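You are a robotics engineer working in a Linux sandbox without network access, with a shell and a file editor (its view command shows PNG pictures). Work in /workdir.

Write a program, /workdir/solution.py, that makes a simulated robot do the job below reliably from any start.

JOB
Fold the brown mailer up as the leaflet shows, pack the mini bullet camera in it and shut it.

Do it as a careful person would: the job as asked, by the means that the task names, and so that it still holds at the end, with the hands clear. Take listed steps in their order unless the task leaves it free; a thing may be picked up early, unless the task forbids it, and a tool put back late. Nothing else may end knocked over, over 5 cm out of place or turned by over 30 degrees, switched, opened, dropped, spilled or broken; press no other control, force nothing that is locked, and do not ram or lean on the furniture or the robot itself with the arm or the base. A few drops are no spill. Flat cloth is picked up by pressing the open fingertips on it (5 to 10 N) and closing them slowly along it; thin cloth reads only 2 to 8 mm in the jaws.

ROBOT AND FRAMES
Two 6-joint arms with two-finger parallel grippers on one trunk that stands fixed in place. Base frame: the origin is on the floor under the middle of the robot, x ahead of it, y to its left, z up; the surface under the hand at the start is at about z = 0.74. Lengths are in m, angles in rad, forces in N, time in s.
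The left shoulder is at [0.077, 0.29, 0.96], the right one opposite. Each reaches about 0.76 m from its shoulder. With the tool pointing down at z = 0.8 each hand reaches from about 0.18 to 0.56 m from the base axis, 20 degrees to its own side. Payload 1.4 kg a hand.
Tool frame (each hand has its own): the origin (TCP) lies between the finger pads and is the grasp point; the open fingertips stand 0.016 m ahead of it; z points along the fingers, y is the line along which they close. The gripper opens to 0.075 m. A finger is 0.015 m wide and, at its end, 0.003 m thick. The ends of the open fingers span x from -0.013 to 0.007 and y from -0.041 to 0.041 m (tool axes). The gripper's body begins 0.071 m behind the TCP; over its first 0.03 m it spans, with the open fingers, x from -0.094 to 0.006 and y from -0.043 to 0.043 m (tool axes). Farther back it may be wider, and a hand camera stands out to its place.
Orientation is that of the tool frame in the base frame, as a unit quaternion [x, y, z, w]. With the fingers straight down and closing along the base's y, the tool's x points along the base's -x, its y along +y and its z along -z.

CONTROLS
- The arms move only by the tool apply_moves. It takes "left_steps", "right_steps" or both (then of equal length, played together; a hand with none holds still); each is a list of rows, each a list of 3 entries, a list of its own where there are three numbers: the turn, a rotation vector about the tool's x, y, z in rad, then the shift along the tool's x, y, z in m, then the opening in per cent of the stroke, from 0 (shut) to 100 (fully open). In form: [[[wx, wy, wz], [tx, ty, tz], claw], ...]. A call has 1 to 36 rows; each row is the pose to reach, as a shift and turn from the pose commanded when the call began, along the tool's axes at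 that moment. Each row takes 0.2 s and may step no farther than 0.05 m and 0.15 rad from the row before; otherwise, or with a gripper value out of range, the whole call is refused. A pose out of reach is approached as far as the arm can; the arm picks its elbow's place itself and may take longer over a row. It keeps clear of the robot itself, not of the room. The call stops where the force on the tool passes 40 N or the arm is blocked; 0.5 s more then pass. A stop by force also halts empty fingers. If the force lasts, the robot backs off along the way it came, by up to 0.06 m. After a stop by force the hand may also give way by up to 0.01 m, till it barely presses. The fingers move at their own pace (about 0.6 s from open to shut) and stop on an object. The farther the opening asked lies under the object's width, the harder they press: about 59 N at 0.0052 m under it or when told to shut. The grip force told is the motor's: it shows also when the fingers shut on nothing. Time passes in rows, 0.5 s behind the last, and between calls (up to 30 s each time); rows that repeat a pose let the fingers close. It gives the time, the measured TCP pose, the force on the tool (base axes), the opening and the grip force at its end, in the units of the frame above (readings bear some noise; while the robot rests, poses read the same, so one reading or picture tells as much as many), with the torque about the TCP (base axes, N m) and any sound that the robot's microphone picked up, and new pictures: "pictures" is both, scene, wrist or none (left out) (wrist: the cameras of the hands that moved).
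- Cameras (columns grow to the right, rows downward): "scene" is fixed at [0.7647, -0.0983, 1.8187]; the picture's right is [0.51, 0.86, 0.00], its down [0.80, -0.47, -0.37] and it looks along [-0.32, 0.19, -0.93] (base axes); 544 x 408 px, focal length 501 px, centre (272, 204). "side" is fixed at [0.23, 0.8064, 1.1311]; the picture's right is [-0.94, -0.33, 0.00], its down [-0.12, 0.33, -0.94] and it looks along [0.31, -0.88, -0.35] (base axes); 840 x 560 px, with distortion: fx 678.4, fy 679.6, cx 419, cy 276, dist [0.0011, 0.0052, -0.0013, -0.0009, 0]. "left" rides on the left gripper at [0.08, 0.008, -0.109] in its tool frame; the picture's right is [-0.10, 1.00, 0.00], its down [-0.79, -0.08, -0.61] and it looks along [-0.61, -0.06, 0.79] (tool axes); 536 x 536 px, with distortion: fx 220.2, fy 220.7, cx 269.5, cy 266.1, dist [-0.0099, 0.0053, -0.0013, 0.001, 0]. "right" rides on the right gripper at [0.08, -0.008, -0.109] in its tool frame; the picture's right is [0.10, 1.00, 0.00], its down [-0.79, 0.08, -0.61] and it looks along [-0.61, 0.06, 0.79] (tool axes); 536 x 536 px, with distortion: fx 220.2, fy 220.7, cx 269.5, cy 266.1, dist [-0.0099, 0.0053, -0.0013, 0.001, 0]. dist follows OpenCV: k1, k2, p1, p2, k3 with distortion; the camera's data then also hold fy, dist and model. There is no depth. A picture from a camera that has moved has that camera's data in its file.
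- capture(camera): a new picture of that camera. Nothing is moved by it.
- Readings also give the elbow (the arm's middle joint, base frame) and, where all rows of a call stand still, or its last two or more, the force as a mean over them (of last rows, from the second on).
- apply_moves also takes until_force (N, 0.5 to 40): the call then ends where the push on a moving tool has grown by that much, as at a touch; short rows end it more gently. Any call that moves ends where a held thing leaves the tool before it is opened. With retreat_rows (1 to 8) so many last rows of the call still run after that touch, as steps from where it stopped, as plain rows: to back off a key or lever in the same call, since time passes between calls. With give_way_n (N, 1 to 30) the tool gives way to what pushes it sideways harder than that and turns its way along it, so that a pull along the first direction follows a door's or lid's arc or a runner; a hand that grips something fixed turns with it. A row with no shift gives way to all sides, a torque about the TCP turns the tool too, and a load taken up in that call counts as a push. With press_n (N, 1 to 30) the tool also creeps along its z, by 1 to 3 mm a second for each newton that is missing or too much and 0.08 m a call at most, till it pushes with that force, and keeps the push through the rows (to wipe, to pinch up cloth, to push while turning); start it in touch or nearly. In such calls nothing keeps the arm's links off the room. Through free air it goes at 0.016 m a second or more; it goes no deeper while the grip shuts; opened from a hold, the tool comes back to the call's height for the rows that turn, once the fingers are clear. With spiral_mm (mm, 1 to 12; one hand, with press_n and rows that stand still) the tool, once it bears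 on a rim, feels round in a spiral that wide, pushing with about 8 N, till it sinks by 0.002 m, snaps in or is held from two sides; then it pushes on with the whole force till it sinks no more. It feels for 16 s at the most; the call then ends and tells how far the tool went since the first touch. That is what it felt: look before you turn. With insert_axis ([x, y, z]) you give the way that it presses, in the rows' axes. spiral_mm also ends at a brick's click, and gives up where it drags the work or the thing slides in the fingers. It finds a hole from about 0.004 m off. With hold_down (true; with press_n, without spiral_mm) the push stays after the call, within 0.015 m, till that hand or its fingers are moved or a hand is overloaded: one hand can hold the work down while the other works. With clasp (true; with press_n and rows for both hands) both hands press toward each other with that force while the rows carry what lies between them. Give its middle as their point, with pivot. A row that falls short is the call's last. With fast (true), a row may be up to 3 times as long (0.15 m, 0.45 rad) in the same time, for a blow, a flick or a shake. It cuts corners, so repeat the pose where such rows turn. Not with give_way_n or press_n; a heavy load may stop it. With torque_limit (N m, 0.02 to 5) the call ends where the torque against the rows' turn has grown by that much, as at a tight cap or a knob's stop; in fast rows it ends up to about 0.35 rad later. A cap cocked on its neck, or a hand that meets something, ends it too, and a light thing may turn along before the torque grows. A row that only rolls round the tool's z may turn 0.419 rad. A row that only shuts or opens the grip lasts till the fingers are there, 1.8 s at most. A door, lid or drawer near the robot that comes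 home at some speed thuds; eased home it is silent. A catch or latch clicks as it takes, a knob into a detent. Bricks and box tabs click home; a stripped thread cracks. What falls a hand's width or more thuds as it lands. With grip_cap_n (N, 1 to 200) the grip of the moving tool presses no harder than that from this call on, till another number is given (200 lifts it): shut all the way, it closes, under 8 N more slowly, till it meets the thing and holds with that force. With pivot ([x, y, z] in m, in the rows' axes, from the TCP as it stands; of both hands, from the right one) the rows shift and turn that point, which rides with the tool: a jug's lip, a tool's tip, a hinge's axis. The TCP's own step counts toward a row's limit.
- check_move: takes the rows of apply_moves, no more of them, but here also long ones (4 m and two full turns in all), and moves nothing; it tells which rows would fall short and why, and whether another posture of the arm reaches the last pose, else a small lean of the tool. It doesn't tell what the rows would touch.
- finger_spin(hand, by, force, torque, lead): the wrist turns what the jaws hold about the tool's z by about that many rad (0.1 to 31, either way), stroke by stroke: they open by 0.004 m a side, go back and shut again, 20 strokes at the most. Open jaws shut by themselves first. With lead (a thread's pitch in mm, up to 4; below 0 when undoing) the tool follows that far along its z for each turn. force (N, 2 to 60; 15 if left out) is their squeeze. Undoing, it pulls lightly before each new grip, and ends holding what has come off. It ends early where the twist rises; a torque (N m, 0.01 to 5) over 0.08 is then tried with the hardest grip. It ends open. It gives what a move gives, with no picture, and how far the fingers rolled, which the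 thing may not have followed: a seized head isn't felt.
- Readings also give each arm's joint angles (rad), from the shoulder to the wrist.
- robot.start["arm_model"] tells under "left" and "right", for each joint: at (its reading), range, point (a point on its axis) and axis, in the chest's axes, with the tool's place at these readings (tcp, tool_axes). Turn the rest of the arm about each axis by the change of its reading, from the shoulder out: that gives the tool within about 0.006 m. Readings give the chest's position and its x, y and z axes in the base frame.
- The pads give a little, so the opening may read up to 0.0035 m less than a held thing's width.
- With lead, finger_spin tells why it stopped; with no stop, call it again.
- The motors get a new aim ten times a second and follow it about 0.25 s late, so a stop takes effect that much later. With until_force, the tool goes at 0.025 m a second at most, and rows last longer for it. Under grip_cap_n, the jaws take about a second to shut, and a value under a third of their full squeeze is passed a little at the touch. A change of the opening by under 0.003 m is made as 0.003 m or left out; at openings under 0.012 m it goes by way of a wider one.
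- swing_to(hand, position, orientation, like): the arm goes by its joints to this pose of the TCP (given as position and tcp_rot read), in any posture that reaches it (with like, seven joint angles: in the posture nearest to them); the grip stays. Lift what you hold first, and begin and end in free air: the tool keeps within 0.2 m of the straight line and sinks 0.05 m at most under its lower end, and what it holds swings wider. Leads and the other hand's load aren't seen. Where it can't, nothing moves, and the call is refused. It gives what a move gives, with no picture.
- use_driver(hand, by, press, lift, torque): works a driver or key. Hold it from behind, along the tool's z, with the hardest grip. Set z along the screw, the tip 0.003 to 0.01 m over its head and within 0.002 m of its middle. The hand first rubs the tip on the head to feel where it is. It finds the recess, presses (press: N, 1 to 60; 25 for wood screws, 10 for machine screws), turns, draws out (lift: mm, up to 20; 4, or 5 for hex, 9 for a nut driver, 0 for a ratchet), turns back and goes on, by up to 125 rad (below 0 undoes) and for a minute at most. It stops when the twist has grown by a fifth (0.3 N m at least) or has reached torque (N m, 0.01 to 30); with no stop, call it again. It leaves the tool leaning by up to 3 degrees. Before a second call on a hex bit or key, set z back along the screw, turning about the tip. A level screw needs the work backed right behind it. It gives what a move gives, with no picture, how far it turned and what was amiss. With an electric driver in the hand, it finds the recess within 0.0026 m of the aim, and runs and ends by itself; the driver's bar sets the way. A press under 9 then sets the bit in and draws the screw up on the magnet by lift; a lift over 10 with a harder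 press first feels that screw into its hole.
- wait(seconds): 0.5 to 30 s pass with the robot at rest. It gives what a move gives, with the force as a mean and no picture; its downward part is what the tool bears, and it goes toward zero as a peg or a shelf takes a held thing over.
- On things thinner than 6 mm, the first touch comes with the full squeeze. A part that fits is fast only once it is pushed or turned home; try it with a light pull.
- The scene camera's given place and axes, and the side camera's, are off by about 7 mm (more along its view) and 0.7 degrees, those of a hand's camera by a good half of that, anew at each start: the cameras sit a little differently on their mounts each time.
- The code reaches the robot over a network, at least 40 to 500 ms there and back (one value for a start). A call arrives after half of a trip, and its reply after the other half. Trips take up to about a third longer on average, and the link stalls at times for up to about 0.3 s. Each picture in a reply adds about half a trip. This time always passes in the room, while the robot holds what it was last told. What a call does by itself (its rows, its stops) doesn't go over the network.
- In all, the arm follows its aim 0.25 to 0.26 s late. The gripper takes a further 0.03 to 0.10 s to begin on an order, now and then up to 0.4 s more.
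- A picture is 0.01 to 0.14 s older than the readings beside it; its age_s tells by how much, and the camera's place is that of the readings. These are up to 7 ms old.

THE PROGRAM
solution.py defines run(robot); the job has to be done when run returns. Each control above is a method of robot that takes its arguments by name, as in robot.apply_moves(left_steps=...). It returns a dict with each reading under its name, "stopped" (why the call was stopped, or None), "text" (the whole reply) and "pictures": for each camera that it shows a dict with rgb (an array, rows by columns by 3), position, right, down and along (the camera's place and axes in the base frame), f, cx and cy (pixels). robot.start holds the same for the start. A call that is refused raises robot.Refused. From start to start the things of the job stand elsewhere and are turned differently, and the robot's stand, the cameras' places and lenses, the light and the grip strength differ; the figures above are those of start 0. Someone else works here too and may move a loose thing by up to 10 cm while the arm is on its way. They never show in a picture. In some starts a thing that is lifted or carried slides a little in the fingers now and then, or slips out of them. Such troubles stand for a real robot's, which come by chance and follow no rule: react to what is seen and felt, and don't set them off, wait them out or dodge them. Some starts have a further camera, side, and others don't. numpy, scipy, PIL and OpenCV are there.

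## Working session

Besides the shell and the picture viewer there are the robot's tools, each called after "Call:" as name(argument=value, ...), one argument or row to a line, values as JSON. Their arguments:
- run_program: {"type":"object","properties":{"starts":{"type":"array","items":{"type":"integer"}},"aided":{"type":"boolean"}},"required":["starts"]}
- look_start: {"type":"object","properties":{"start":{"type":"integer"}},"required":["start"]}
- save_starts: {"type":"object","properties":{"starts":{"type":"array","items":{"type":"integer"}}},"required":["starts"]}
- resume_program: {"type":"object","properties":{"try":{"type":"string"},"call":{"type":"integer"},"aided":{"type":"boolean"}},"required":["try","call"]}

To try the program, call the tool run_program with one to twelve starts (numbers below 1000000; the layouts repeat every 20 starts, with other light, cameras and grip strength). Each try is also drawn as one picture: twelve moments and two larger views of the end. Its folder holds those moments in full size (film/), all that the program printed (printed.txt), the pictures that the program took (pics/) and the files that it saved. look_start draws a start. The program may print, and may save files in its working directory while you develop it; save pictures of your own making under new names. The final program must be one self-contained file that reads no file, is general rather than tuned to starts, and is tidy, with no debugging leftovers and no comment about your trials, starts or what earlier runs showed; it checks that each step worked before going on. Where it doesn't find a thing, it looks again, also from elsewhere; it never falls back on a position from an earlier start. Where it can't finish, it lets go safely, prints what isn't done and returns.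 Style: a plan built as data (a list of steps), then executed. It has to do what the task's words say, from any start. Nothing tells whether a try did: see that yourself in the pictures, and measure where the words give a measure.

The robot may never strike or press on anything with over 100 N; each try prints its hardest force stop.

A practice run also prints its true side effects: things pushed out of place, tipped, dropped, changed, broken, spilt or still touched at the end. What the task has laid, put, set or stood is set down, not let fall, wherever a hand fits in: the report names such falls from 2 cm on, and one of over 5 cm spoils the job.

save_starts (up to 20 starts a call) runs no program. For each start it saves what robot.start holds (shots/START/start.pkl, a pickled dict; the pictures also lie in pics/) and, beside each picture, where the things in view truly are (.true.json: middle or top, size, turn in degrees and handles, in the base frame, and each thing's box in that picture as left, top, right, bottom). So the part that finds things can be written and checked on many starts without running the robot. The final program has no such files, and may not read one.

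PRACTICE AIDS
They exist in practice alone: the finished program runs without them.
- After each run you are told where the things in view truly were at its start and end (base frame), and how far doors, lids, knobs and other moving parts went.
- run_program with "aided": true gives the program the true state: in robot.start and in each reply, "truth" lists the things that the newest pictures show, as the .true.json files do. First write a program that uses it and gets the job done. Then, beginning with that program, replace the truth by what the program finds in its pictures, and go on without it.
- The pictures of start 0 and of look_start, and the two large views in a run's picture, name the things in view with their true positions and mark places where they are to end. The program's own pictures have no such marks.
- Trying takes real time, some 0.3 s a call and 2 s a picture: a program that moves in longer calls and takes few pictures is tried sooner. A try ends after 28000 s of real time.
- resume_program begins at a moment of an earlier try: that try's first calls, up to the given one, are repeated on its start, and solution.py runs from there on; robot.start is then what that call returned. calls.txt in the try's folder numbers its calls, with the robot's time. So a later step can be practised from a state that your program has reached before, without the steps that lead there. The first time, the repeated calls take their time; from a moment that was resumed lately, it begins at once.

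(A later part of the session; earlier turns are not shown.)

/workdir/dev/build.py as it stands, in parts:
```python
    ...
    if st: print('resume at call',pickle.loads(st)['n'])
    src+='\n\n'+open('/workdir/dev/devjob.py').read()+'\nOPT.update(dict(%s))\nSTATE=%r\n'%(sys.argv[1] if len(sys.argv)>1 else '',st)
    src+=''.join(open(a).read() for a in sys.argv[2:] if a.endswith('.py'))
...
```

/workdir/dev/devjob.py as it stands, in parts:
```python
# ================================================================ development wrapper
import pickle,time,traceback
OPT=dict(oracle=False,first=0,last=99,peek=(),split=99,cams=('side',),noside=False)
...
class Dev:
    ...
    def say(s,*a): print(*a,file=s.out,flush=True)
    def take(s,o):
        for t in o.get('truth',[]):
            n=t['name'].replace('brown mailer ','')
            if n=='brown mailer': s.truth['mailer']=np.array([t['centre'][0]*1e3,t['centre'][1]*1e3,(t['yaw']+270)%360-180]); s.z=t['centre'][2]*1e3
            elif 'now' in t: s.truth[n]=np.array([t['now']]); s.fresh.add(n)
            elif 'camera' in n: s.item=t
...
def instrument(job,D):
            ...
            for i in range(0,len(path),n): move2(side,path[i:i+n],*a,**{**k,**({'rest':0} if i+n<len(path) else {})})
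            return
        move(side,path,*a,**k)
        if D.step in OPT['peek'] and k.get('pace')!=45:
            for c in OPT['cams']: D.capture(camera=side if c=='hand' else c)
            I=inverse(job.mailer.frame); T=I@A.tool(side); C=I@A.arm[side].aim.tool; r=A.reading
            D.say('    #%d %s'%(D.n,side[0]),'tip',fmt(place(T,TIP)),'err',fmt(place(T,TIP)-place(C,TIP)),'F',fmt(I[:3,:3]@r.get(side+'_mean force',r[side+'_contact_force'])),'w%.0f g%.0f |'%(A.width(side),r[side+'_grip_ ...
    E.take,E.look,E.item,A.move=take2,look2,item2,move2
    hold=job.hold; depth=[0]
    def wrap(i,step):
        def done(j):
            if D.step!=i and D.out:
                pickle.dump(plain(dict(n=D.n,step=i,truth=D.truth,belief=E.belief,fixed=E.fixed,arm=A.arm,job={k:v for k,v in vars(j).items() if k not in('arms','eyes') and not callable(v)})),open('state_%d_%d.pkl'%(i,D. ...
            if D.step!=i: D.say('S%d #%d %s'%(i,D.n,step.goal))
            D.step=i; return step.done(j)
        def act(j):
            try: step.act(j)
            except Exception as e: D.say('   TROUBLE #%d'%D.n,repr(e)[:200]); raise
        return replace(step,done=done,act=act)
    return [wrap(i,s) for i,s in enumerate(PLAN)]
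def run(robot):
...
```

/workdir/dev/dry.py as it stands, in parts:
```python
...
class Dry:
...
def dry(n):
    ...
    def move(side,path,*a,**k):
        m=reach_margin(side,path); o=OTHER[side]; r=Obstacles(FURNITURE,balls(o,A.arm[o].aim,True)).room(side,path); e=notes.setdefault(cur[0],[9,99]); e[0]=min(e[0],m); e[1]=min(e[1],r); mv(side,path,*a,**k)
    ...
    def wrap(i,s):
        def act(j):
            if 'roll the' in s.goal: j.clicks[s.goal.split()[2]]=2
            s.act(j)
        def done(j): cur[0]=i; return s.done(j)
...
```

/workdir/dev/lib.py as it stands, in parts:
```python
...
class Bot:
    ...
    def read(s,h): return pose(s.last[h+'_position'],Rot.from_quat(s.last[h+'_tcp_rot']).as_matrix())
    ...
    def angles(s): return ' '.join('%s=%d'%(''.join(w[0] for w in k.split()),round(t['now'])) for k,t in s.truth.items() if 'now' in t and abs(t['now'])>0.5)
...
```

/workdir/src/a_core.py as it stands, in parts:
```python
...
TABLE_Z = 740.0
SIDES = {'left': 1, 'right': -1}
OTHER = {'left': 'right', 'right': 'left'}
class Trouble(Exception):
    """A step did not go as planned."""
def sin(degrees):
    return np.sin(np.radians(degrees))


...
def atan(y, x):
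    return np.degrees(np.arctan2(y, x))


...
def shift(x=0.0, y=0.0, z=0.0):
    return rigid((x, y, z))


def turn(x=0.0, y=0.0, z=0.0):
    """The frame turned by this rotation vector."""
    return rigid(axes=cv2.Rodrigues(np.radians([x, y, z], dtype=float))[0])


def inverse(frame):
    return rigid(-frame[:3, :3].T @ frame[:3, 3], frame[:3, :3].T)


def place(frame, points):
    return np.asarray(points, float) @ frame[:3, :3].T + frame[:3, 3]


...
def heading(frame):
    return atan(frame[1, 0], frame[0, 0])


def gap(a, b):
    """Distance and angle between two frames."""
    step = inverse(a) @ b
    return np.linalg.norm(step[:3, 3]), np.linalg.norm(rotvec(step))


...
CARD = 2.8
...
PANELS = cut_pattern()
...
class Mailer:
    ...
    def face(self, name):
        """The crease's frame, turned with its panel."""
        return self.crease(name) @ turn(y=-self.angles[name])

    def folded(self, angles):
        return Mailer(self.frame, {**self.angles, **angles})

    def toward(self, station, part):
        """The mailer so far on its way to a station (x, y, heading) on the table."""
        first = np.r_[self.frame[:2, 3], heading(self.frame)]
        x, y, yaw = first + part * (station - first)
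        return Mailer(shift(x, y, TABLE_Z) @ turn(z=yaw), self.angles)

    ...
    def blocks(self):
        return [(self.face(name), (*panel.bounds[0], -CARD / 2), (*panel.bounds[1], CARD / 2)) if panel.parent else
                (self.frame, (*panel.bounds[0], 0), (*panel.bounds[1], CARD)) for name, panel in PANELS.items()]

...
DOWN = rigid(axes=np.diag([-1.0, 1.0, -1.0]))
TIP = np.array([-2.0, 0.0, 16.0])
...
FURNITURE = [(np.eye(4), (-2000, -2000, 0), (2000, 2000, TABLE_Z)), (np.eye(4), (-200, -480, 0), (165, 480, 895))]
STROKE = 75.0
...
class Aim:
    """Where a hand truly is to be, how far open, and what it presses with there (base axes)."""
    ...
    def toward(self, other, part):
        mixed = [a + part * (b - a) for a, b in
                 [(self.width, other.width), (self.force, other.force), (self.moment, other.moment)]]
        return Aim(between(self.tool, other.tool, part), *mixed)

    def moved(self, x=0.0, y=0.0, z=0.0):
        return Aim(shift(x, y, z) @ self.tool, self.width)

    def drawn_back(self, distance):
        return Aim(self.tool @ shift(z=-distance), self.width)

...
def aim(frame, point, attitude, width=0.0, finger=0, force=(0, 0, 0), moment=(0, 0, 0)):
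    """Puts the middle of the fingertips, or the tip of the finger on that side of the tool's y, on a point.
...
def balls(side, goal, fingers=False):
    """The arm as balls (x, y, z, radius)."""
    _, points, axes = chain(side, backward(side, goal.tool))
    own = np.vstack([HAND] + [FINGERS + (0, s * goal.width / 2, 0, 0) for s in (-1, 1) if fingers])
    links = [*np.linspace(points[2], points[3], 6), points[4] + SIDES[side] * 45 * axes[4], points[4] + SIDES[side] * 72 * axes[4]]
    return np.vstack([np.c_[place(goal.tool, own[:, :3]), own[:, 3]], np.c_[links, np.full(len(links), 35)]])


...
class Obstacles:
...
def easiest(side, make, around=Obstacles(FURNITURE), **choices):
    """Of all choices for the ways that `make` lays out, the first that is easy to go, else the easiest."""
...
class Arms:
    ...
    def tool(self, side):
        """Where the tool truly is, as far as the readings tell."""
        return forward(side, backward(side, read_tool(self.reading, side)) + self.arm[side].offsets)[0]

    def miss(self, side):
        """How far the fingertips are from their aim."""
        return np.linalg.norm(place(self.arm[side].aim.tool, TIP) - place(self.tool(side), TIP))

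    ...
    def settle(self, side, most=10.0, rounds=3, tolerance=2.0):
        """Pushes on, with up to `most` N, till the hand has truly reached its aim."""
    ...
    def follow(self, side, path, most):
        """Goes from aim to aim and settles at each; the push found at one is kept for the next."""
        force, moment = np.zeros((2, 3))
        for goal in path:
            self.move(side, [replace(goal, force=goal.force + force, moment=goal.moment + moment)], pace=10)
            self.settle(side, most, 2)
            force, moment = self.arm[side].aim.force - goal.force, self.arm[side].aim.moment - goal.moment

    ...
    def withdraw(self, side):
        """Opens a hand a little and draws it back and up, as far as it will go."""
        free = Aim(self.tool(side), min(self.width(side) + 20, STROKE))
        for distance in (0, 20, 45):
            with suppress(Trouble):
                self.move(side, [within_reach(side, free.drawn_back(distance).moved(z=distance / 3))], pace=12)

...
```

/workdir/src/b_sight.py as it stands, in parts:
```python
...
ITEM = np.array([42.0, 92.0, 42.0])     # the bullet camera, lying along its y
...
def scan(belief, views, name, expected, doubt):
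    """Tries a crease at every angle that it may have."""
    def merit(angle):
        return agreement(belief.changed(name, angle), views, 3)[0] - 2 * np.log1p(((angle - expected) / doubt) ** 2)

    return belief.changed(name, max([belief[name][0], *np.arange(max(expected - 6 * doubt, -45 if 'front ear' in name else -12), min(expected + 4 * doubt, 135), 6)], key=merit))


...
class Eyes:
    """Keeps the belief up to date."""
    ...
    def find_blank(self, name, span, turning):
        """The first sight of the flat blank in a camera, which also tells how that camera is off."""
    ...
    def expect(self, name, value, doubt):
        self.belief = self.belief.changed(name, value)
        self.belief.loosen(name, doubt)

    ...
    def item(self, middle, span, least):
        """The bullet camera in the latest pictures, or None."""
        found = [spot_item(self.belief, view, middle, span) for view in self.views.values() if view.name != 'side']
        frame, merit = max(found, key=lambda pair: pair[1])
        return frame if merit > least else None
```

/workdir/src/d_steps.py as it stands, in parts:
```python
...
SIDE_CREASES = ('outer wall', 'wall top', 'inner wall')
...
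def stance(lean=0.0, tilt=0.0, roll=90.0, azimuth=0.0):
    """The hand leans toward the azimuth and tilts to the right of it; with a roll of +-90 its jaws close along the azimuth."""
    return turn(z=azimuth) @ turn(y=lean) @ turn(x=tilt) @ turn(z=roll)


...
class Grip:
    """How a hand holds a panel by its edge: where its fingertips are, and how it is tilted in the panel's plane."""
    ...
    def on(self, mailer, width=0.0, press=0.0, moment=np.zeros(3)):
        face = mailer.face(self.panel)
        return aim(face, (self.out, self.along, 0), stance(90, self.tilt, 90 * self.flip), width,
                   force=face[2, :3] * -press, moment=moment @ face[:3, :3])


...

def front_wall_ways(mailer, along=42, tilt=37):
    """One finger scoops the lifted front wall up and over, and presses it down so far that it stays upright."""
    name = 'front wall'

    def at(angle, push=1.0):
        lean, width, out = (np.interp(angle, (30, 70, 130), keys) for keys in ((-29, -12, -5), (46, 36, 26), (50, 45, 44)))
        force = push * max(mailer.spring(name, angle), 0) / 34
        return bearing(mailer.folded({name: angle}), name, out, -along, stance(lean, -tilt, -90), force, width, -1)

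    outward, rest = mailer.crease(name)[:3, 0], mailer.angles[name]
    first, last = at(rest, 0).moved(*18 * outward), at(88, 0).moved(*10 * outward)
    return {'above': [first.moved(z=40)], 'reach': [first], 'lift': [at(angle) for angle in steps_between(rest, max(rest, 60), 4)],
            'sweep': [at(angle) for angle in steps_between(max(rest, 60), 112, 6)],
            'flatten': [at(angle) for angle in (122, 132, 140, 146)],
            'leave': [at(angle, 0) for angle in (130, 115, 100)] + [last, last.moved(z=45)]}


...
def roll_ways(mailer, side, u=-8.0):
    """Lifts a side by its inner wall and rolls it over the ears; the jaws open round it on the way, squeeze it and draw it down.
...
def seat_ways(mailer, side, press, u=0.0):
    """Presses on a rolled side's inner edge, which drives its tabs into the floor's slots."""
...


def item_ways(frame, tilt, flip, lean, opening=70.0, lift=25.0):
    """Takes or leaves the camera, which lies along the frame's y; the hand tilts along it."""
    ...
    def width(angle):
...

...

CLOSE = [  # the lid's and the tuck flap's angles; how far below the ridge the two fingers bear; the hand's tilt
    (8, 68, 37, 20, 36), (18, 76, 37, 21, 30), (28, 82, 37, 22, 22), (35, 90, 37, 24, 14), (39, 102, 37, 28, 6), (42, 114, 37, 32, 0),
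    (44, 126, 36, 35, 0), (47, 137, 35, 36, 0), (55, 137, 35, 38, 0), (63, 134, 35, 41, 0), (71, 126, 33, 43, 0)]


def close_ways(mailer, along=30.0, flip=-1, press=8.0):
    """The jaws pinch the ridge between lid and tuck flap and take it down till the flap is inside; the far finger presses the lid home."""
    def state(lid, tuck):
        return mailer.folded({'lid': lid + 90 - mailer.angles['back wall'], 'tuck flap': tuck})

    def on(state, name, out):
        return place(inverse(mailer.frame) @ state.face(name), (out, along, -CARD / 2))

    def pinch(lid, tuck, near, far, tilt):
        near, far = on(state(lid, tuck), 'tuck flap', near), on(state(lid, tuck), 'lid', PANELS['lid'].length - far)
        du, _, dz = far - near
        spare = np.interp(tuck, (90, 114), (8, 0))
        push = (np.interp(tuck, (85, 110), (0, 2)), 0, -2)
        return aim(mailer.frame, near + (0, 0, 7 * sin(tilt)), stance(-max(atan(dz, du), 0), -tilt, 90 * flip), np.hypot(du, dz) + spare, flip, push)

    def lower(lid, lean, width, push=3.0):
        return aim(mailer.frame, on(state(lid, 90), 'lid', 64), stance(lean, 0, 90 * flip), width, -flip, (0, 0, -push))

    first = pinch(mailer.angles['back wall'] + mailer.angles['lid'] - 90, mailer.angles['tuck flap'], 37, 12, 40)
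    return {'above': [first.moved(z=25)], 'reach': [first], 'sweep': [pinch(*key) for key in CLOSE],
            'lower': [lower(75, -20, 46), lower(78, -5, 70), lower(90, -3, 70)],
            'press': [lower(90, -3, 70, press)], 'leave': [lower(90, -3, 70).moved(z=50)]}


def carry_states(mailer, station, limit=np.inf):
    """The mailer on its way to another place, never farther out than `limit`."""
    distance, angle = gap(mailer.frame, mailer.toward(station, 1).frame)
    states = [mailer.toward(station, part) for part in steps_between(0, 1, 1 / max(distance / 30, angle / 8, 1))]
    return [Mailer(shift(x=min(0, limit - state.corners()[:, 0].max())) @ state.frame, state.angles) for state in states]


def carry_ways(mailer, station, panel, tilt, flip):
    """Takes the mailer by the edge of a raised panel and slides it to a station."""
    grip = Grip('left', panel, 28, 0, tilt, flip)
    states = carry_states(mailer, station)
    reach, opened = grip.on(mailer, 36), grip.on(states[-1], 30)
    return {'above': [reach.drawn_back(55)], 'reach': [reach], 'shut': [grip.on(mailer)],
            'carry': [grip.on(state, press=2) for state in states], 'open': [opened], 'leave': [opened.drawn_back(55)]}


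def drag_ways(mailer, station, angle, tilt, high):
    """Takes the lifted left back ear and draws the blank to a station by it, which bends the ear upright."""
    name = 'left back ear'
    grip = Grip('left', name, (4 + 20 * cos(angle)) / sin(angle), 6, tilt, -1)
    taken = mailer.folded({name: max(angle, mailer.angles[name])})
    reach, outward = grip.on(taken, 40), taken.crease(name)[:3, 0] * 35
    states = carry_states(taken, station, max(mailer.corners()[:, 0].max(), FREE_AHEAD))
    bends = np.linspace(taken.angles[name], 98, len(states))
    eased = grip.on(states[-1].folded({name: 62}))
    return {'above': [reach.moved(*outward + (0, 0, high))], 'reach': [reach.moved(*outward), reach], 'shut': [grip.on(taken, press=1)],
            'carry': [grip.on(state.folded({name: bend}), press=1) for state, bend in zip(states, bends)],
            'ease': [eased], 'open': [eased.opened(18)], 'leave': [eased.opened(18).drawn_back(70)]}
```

```bash
cd /workdir && python3 - <<'E'
s=open('src/d_steps.py').read()
a=s.index("def carry_ways"); b=s.index("def drag_ways")
s=s[:a]+'''HANDLES = [Grip('left', 'left outer wall', 25, 18, -43, -1), Grip('left', 'front wall', 28, 0, 10, 1), Grip('left', 'left back ear', 28, 0, 42, -1)]


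def carry_ways(mailer, station):
    """Slides the mailer to a station by the firmest handle that it has."""
    grip = next((grip for grip in HANDLES if mailer.angles[grip.panel] > (80 if 'outer' in grip.panel else 50)), HANDLES[-1])
    states = carry_states(mailer, station)
    reach, opened = grip.on(mailer, 36), grip.on(states[-1], 30)
    return {'above': [reach.drawn_back(60)], 'reach': [reach], 'shut': [grip.on(mailer)],
            'carry': [grip.on(state, press=2) for state in states], 'open': [opened], 'leave': [opened.drawn_back(60)]}


'''+s[b:]
a=s.index("CLOSE = ["); b=s.index("def carry_states")
s=s[:a]+'''CLOSE = [  # the lid's and the tuck flap's angles; how far below the ridge the two fingers bear
    (8, 68, 37, 20), (18, 76, 37, 21), (28, 82, 37, 22), (35, 90, 37, 24), (39, 102, 37, 28), (42, 114, 37, 32),
    (44, 126, 36, 35), (47, 137, 35, 36), (55, 137, 35, 38), (63, 134, 35, 41), (71, 126, 33, 43)]


def lid_at(mailer, angle, tuck):
    return mailer.folded({'lid': angle + 90 - mailer.angles['back wall'], 'tuck flap': tuck})


def outside_of(mailer, name, out, along):
    """A point on a panel's outer face, in the mailer's frame."""
    return place(inverse(mailer.frame) @ mailer.face(name), (out, along, -CARD / 2))


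def close_ways(mailer, along=30.0):
    """The jaws pinch the ridge between lid and tuck flap and take it down till the flap is inside; the far finger presses the lid home."""
    rest = mailer.angles['back wall'] + mailer.angles['lid'] - 90, mailer.angles['tuck flap']

    def pinch(lid, tuck, near, far):
        lid, tuck = np.maximum((lid, tuck), rest)
        state, tilt = lid_at(mailer, lid, tuck), np.interp(lid, (0, 28, 35, 42), (40, 22, 14, 0))
        near, far = outside_of(state, 'tuck flap', near, along), outside_of(state, 'lid', PANELS['lid'].length - far, along)
        du, _, dz = far - near
        spare = np.interp(tuck, (90, 114), (8, 0))
        push = (np.interp(tuck, (85, 110), (0, 2)), 0, -2)
        return aim(mailer.frame, near + (0, 0, 7 * sin(tilt)), stance(-max(atan(dz, du), 0), -tilt, -90), np.hypot(du, dz) + spare, -1, push)

    def lower(lid, lean, width, push=3.0):
        return aim(mailer.frame, outside_of(lid_at(mailer, lid, 90), 'lid', 64, along), stance(lean, 0, -90), width, 1, (0, 0, -push))

    first = pinch(*rest, 37, 12)
    return {'above': [first.moved(z=25)], 'reach': [first], 'tilt': [pinch(*key) for key in CLOSE[:4]], 'tuck': [pinch(*key) for key in CLOSE[4:]],
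            'lower': [lower(75, -20, 46), lower(78, -5, 70), lower(90, -3, 70), lower(90, -3, 70, 8)], 'leave': [lower(90, -3, 70, 0), lower(90, -3, 70).moved(z=50)]}


def lid_ways(mailer, press=10.0):
    """Presses a lid home whose flaps are inside."""
    goal = aim(mailer.frame, (-28, 10, 61), stance(-5, -10, -90), force=(0, 0, -press))
    return {'above': [goal.moved(z=55)], 'reach': [goal.moved(z=3), goal], 'leave': [goal.moved(), goal.moved(z=55)]}


'''+s[b:]
s=s.replace('''def front_wall_ways(mailer, along=42''','''def front_wall_ways(mailer, along=42''')
open('src/d_steps.py','w').write(s)

s=open('src/b_sight.py').read()
s=s.replace("""max([belief[name][0], *np.arange(max(expected - 6 * doubt, -45 if 'front ear' in name else -12), min(expected + 4 * doubt, 135), 6)], key=merit))""",
"""max([belief[name][0], *np.arange(-45 if 'front ear' in name else -12, 112, 6.0)], key=merit))""")
open('src/b_sight.py','w').write(s)
E
cat > src/e_job.py <<'E'
# ---------------------------------------------------------------- the job

RAISING, RAISED, BENCH = np.array([(350, 80, 42), (355, 30, 0), (425, 20, -2)], float)     # x, y, heading
ANYWHERE, NEAR, CLOSE_BY = np.inf, (40, 45, 20), (25, 25, 7)     # how far from the bench the mailer may be
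ASIDE = shift(420, -420, TABLE_Z)


def hovering(x, y, z):
    return Aim(shift(x, y, z) @ DOWN, STROKE)


class Job:
    def __init__(self, robot):
        self.arms = Arms(robot)
        self.eyes = Eyes(self.arms)
        self.item = None            # the bullet camera's frame, where it was last seen
        self.taken = None           # while it is carried: the ways that put it back
        self.holding = None         # the hand that holds the mailer, and the function that lays out its ways
        self.held = {}              # those ways
        self.resting = set()
        self.clicks = dict.fromkeys(SIDES, 0)
        self.seated = {side: [] for side in SIDES}      # where each side has been pressed home

    @property
    def mailer(self):
        return self.eyes.belief.mailer

    def angle(self, name):
        return self.eyes.belief[name][0]

    def is_at(self, station, within):
        return np.all(np.abs(self.eyes.belief['mailer'] - station) < within)

    # ---- looking and getting there

    def look(self, bent={}, slid=4.0, hands=SIDES):
        self.eyes.look([*self.eyes.fixed, *hands], slid, bent)

    def correct(self, side):
        self.arms.correct(side, np.radians(self.eyes.belief[f'{side} joints']))

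    def travel(self, side, goal, load=0.0):
        other = OTHER[side]
        self.resting.discard(side)
        self.correct(side)
        self.arms.travel(side, goal, Obstacles(FURNITURE + self.mailer.blocks(), balls(other, self.arms.arm[other].aim, True), load))

    def rest(self, side):
        if side not in self.resting:
            self.travel(side, hovering(360, 310 * SIDES[side], 920))
            self.resting.add(side)

    def approach(self, side, make, see=None, **choices):
        """Goes above a place of work, looks from there, and lays out the hand's ways from what it sees."""
        for _ in range(4):
            choice = easiest(side, partial(make, self.mailer), **choices)
            self.travel(side, *make(self.mailer, **choice)['above'])
            (see or partial(self.look, slid=1.5, hands=[side]))()
            self.correct(side)
            ways = make(self.mailer, **choice)
            if gap(self.arms.tool(side), ways['above'][0].tool)[0] < 20:
                self.arms.move(side, ways['above'], rest=0)
                return ways
        raise Trouble('things keep moving')

    def grasp(self, side, ways, force=200):
        self.arms.move(side, ways['reach'], pace=12)
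        self.arms.move(side, ways['shut'], pace=100, rest=3, grip=force)

    def prepare(self, side, make):
        """Has the hand that does no work hold the mailer in the given way, or else rest."""
        if self.holding != (side, make):
            self.let_go()
            self.rest(OTHER[side] if make else side)
            if make:
                self.hold(side, make)

    def hold(self, side, make):
        self.held = self.approach(side, partial(make, side=side))
        self.holding = side, make
        if 'land' in self.held:
            self.arms.press(side, *self.held['land'])
        else:
            self.grasp(side, self.held)
            self.arms.move(side, self.held['rise'])
        self.look({'back wall': 86} if make is upright_ways else {}, hands=[OTHER[side]])

    def let_go(self):
        if self.holding:
            side = self.holding[0]
            self.rest(OTHER[side])
            self.arms.move(side, self.held.get('open', []) + self.held['leave'], pace=25)
            if self.holding[1] is upright_ways and not any(self.clicks.values()):
                self.eyes.expect('back wall', 68, 6)
            self.holding = None

    def back_off(self):
        """Sets down what is carried and frees both hands, the one that holds the mailer last."""
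        if self.taken:
            with suppress(Trouble):
                self.travel('right', *self.taken['lifted'], load=ITEM[1] / 2)
            self.put_item(self.taken)
        for side in sorted(SIDES, key=lambda side: bool(self.holding) and side == self.holding[0]):
            if self.holding and side == self.holding[0]:
                with suppress(Trouble):
                    self.let_go()
            if side not in self.resting:
                self.arms.withdraw(side)
                with suppress(Trouble):
                    self.rest(side)
        self.holding = None

    def recover(self):
        """Frees the hands and looks anew, if need be from other places."""
        self.back_off()
        for side, y in ((None, 0), ('left', 130), ('right', -110), ('left', 30)):
            with suppress(Trouble):
                if side:
                    self.rest(OTHER[side])
                    self.travel(side, hovering(320, y, 990))
                return self.look(slid=10)
        raise Trouble('the mailer is not found')

    # ---- the bullet camera

    def survey(self, _):
        for side in ('right', 'left'):
            self.arms.travel(side, hovering(340, 340 * SIDES[side], 950), Obstacles(FURNITURE))
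        self.eyes.find_blank('scene', 240, 60)
        x, y, _ = self.eyes.belief['mailer']
        x, y = np.clip(x + 10, 320, 390), np.clip(y + 70, 180, 310)
        for side, across in (('left', y), ('right', y - 310)):
            self.travel(side, hovering(x, across, 950))
            self.eyes.find_blank(side, 60, 10)
        if 'side' in self.eyes.fixed:
            try:
                self.eyes.find_blank('side', 40, 5)
            except Trouble:
                self.eyes.fixed.remove('side')
        self.find_item()

    def find_item(self):
        for y in (None, -200, -400, -30):
            if y:
                self.rest('left')
                self.travel('right', hovering(390, y, 950))
            self.eyes.take(['scene', 'right'])
            frame = self.eyes.item((440, -200), 330, 0.72)
            if frame is not None:
                self.item = frame
                return
        raise Trouble('the bullet camera is not seen')

    def see_item(self):
        self.eyes.take(['right'])
        frame = self.eyes.item(self.item[:2, 3], 42, 0.33)
        if frame is None:
            return self.find_item()
        self.item = frame @ turn(z=180 * round((heading(self.item) - heading(frame)) / 180))

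    def take_item(self, side, **choices):
        """Lifts the camera a little; tells the hand's attitude to it."""
        chosen = {}

        def make(_, half, **attitude):
            chosen.update(attitude)
            return item_ways(self.item @ turn(z=half), **attitude)

        ways = self.approach(side, make, self.see_item, half=(0, 180), **choices)
        self.grasp(side, ways, 30)
        self.taken = ways
        self.arms.move(side, ways['lifted'])
        return chosen

    def put_item(self, ways):
        """Takes the camera to a place and sets it down, unless it has slipped out on the way."""
        self.arms.move('right', ways['lifted'], pace=30)
        if self.arms.width('right') > 30:
            self.arms.move('right', [ways['shut'][0].moved(z=-1)], pace=10)
            self.arms.move('right', ways['reach'], rest=3)
        self.taken = None
        self.arms.move('right', ways['above'])

    def set_aside(self, side):
        attitude = self.take_item(side, tilt=(0, 15, 30, -15, -30), flip=(1, -1), lean=(0, -10, 10))
        here = self.arms.arm[side].aim

        def make(half):
            ways = item_ways(ASIDE @ turn(z=half), **attitude)
            return {**ways, 'lifted': [here.toward(ways['lifted'][0], part) for part in np.linspace(0.1, 1, 10)]}

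        self.put_item(make(**easiest(side, make, half=(0, 180, 25, -25, 155, -155))))
        self.item = ASIDE
        self.see_item()

    def pack(self, side):
        def inside():
            return self.mailer.frame @ shift(2, 0, CARD) @ turn(z=-8)

        attitude = self.take_item(side, tilt=(25,), flip=(1,), lean=(-10,))
        beside = item_ways(shift(y=-180) @ inside(), **attitude)['lifted'][0]
        self.arms.move(side, [beside], pace=30, rest=0)
        self.travel(side, *item_ways(inside(), lift=85, **attitude)['lifted'], load=ITEM[1] / 2)
        self.look(hands=[side])
        self.correct(side)
        self.item = inside()
        self.put_item(item_ways(self.item, opening=56, lift=85, **attitude))
        self.see_item()
        self.look()

    def is_aside(self):
        return self.item[1, 3] < -350

    def is_packed(self):
        inside = inverse(self.mailer.frame) @ self.item
        return abs(inside[0, 3]) < 20 and abs(inside[1, 3]) < 28

    # ---- the folds

    def pinch_up(self, side, name, along, lean, flips, squeeze):
        arms = self.arms
        ways = self.approach(side, partial(pinch_ways, name=name, along=along, lean=lean, dip=4), tilt=(0, -10, 10, -20, 20), flip=flips)
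        higher = arms.press(side, *ways['land'])
        ways = {key: [replace(goal, tool=shift(z=higher) @ goal.tool) for goal in way] for key, way in ways.items()}
        arms.move(side, ways['shut'], pace=100, rest=3, grip=squeeze)
        if arms.width(side) > 30:
            arms.move(side, ways['roll'])
            arms.move(side, ways['unroll'], pace=30)
        arms.move(side, ways['leave'], pace=30)
        self.look({name: max(self.angle(name), 20)}, slid=8)

    def drag(self, side):
        ways = self.approach(side, partial(drag_ways, station=RAISING), high=(45, 20), angle=(50, 60, 70, 80), tilt=(0, -10, 10, -15, 20))
        self.grasp(side, ways)
        for part in ('carry', 'ease', 'open', 'leave'):
            self.arms.move(side, ways[part], rest=2)
        x, y, _ = place(ways['ease'][0].tool, TIP) - place(turn(z=RAISING[2]), (78, 100, 0))
        self.eyes.expect('mailer', (x, y, RAISING[2]), 10)
        self.look({'left back ear': 50}, slid=12)

    def raise_back(self, side):
        arms, other = self.arms, OTHER[side]
        ways = self.approach(side, partial(raise_ways, station=RAISED, final=BENCH + (10, -2, 5), angle=70, tilt=42, flip=-1))
        self.grasp(side, ways)
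        arms.move(side, ways['slide'])
        self.eyes.expect('mailer', RAISED, 8)
        self.look({'back wall': 30, 'left back ear': 70}, slid=10, hands=[other])
        floor = self.approach(other, partial(floor_ways, side=other, u=-28, v=-10, tilt=25, lean=-10, press=20))
        arms.press(other, *floor['land'])
        arms.move(side, ways['rise'])
        arms.move(other, [floor['leave'][0].moved(*away) for away in ((0, 0, 0), (-30, -40, 70), (-50, -150, 120))])
        arms.move(side, ways['over'])
        arms.settle(side, 16, 2)
        arms.move(side, ways['ease'])
        arms.move(side, ways['open'], rest=3)
        arms.move(side, ways['leave'])
        self.eyes.expect('mailer', BENCH, 10)
        self.look({'back wall': 66, 'left back ear': 18}, slid=12)

    def raise_front(self, side):
        arms = self.arms
        ways = self.approach(side, front_wall_ways)
        arms.follow(side, ways['reach'], 2)
        arms.move(side, ways['lift'], pace=10)
        if arms.miss(side) > 20:
            raise Trouble('the finger is caught')
        arms.move(side, ways['sweep'])
        arms.follow(side, ways['flatten'], 14)
        arms.move(side, ways['leave'], pace=25)
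        self.look({'front wall': 81, 'left front ear': -3, 'right front ear': -3})

    def sweep(self, side, make, bent, most=12.0):
        ways = self.approach(side, partial(make, side=side))
        self.arms.move(side, ways['reach'], pace=12)
        self.arms.move(side, ways['sweep'], pace=12 if 'squeeze' in ways else 20)
        if most:
            self.arms.settle(side, most)
        if 'squeeze' in ways:
            self.arms.move(side, ways['squeeze'], pace=12, rest=2, grip=200)
        self.arms.move(side, ways['leave'], pace=25)
        self.look(bent)

    def roll(self, side):
        arms, other, names = self.arms, OTHER[side], [f'{side} {name}' for name in SIDE_CREASES]
        ways = self.approach(side, partial(roll_ways, side=side))
        rest, clicks = {name: self.angle(name) for name in names}, arms.clicks
        flat = rest[names[0]] < 24
        if flat:
            arms.move(other, self.held['tip'], pace=10)
        arms.move(side, ways['reach'], pace=15)
        if flat:
            arms.move(other, self.held['level'], pace=10)
            self.look(dict(zip(names, (11, 6, 6))), hands=[side])
            if self.angle(names[0]) < 5 or not 80 < self.angle('back wall') < 93:
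                raise Trouble('the mailer has slipped')
            self.correct(side)
            ways = roll_ways(self.mailer.folded(rest), side)
        arms.move(side, ways['sweep'], pace=10, grip=200)
        for _ in range(3):
            if arms.clicks < clicks + 2 and arms.miss(side) < 18:
                arms.move(side, ways['squeeze'] + ways['draw'], pace=10)
        arms.move(side, ways['open'], rest=2)
        arms.move(side, ways['leave'])
        self.clicks[side] += arms.clicks - clicks
        self.look({'back wall': 87, **dict(zip(names, (90, 80, 100) if self.clicks[side] else (70, 65, 75)))})

    def seat(self, side):
        arms, clicks = self.arms, self.arms.clicks
        u = (0, 22, -22)[len(self.seated[side]) % 3]
        ways = self.approach(side, partial(seat_ways, side=side, press=8, u=u))
        higher = arms.press(side, *ways['land'])
        for press in (22, 29, 35):
            goal = seat_ways(self.mailer, side, press, u)['land'][0]
            arms.move(side, [replace(goal, tool=shift(z=higher) @ goal.tool)], rest=2)
            if self.clicks[side] + arms.clicks - clicks >= 2:
                break
        arms.move(side, ways['leave'])
        self.seated[side].append(u)
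        self.clicks[side] += arms.clicks - clicks
        self.look({f'{side} {name}': 90 for name in SIDE_CREASES[1:]})

    def set_straight(self, within):
        """Slides the mailer back to where both hands reach all of it."""
        for _ in range(2):
            if self.is_at(BENCH, within):
                return
            self.prepare('right', None)
            ways = self.approach('left', partial(carry_ways, station=BENCH))
            self.grasp('left', ways)
            self.arms.move('left', ways['carry'])
            self.arms.settle('left', 4)
            self.arms.move('left', ways['open'], rest=3)
            self.arms.move('left', ways['leave'])
            self.eyes.expect('mailer', BENCH, 8)
            self.look(slid=10)

    def bend_tuck(self, side):
        ways = self.approach(side, tuck_ways)
        self.grasp(side, ways)
        for part in ('bend', 'ease', 'open', 'leave'):
            self.arms.move(side, ways[part], rest=2)
        self.look({'tuck flap': 53, 'lid': -2})

    def close(self, side):
        arms, other = self.arms, OTHER[side]
        ways = self.approach(side, close_ways)
        arms.move(side, ways['reach'], pace=12)
        arms.move(side, ways['tilt'], pace=10)
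        self.look({'lid': max(self.angle('lid'), 37), 'tuck flap': 82}, hands=[other])
        self.hold(other, rim_ways)
        self.correct(side)
        ways = close_ways(self.mailer)
        arms.follow(side, ways['tuck'], 7)
        arms.move(side, ways['lower'], pace=10)
        arms.move(side, ways['leave'], pace=10)
        self.eyes.expect('lid', 80, 5)
        self.let_go()
        self.rest(other)
        self.look({'lid': 85, 'tuck flap': 88})

    def press_lid(self, side):
        ways = self.approach(side, lid_ways)
        self.arms.move(side, ways['reach'], pace=8, rest=3)
        self.arms.move(side, ways['leave'])
        self.rest(side)
        self.look({'lid': 90})


# ---------------------------------------------------------------- the plan

@dataclass
class Step:
    goal: str
    hand: str
    act: callable
    done: callable
    hold: callable = None   # how the other hand holds the mailer meanwhile
    within: tuple = CLOSE_BY
    back: int = 0           # how many steps to go back when it fails
    tries: int = 3


def bent(name, least, most=180):
    return lambda job: least < job.angle(name) < most


def ear_step(side, wall):
    name = f'{side} {wall} ear'
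    make = partial(ear_ways, wall=wall, most={'front': 148, 'back': 160}[wall])
    return Step(f'fold the {name} in', side, partial(Job.sweep, make=make, bent={name: 82}), bent(name, 70), floor_ways, tries=4)


def side_steps(side, hold):
    return [Step(f'roll the {side} side over its ears', side, Job.roll,
                 lambda job: job.clicks[side] or job.angle(f'{side} outer wall') > 82, hold, tries=5),
            Step(f'click the {side} tabs into their slots', side, Job.seat,
                 lambda job: job.seated[side] and job.clicks[side] >= 2, None if hold is upright_ways else hold, NEAR, back=1)]


def wing_step(side):
    name = f'{side} lid wing'
    return Step(f'bend the {name}', side, partial(Job.sweep, make=wing_ways, bent={name: 87}, most=0), bent(name, 76), steady_ways)


PLAN = [
    Step('find the blank and the bullet camera', 'left', Job.survey, lambda job: job.item is not None, within=ANYWHERE),
    Step('set the bullet camera aside', 'right', Job.set_aside, Job.is_aside, within=ANYWHERE, tries=5),
    Step('lift the left back ear', 'left', partial(Job.pinch_up, name='left back ear', along=6, lean=42, flips=(-1, 1), squeeze=9),
         bent('left back ear', 19), within=ANYWHERE, tries=8),
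    Step('draw the blank within reach of both hands', 'left', Job.drag,
         lambda job: job.is_at(RAISING, (55, 35, 10)) and job.angle('left back ear') > 32, within=ANYWHERE, back=1, tries=4),
    Step('raise the back wall', 'left', Job.raise_back, bent('back wall', 48), within=ANYWHERE, back=2),
    Step('lift the front wall', 'left', partial(Job.pinch_up, name='front wall', along=-40, lean=33, flips=(1,), squeeze=11),
         bent('front wall', 14), within=NEAR, tries=10),
    Step('raise the front wall', 'left', Job.raise_front, bent('front wall', 74), middle_ways, NEAR, back=1, tries=4),
    ear_step('left', 'front'),
    ear_step('left', 'back'),
    ear_step('right', 'front'),
    ear_step('right', 'back'),
    Step('set the front wall upright', 'right', partial(Job.sweep, make=partial(nudge_ways, angle=95), bent={'front wall': 84}, most=0),
         bent('front wall', 76), floor_ways),
    *side_steps('left', upright_ways),
    *side_steps('right', steady_ways),
    Step('pack the bullet camera', 'right', Job.pack, Job.is_packed, tries=5),
    Step('bend the tuck flap', 'left', Job.bend_tuck, bent('tuck flap', 40), steady_ways),
    wing_step('left'),
    wing_step('right'),
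    Step('lower the lid with its flaps inside', 'left', Job.close, bent('lid', 70), tries=4),
    Step('press the lid home', 'left', Job.press_lid, bent('lid', 87), within=ANYWHERE, back=1),
]


def execute(job, plan):
    """Does each step that is not done yet. Returns the steps that are left."""
    tried, number = [0] * len(plan), 0
    with suppress(Trouble, job.arms.robot.Refused):
        while number < len(plan):
            step = plan[number]
            if step.done(job):
                number += 1
                continue
            if tried[number] == step.tries:
                break
            tried[number] += 1
            try:
                job.set_straight(step.within)
                if number:
                    job.prepare(OTHER[step.hand], step.hold)
                step.act(job, step.hand)
            except (Trouble, job.arms.robot.Refused) as trouble:
                print(f'{step.goal}: {trouble}')
                if number:
                    job.recover()
            if not step.done(job):
                number -= step.back
    return plan[number:]


def run(robot):
    job = Job(robot)
    left = execute(job, PLAN)
    with suppress(Trouble, robot.Refused):
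        job.back_off()
    for step in left:
        print('not done:', step.goal)
E
python3 - <<'E'
s=open('/workdir/dev/devjob.py').read()
s=s.replace("""        def act(j):
            try: step.act(j)""","""        def act(j,h):
            try: step.act(j,h)""").replace("    hold=job.hold; depth=[0]\n","""    rec=job.recover
    def rec2():
        D.say('   RECOVER #%d'%D.n,repr(sys.exc_info()[1])[9:150]); rec()
    job.recover=rec2
""").replace("import pickle,time,traceback","import pickle,time,traceback,sys")
s=s.replace("""except Exception as e: D.say('   TROUBLE #%d'%D.n,repr(e)[:200]); raise""","""except Exception as e:
                if i==0: D.say('   TROUBLE #%d'%D.n,repr(e)[:200])
                raise""")
open('/workdir/dev/devjob.py','w').write(s)
s=open('/workdir/dev/dry.py').read()
s=s.replace("def act(j):","def act(j,h):").replace("s.act(j)","s.act(j,h)")
open('/workdir/dev/dry.py','w').write(s)
E
python3 dev/dry.py
```

```text
0 [] rows 2174 pics 137 5s | S15:0.98/5
1 [] rows 2179 pics 137 5s | S15:0.98/5
2 [] rows 2175 pics 137 4s | S15:0.98/5
3 [] rows 2166 pics 137 4s | S15:0.98/5
4 [] rows 2174 pics 137 4s | S15:0.98/5
5 [] rows 2185 pics 137 4s | S15:0.98/5
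6 [] rows 2167 pics 137 4s | S15:0.98/5
7 [] rows 2167 pics 137 5s | S15:0.98/5
8 [] rows 2189 pics 137 5s | S15:0.98/5
9 [] rows 2164 pics 137 5s | S15:0.98/5
10 [] rows 2177 pics 137 4s | S15:0.98/5
11 [] rows 2172 pics 137 4s | S0:0.08/99 S15:0.98/5
12 [] rows 2179 pics 137 4s | S15:0.98/5
13 [] rows 2172 pics 137 5s | S15:0.98/5
14 [] rows 2192 pics 137 5s | S15:0.98/5
15 [] rows 2184 pics 137 5s | S15:0.98/5
16 [] rows 2175 pics 137 4s | S15:0.98/5
17 [] rows 2167 pics 137 4s | S15:0.98/5
18 [] rows 2191 pics 137 4s | S15:0.98/5
19 [] rows 2173 pics 137 4s | S15:0.98/5
```

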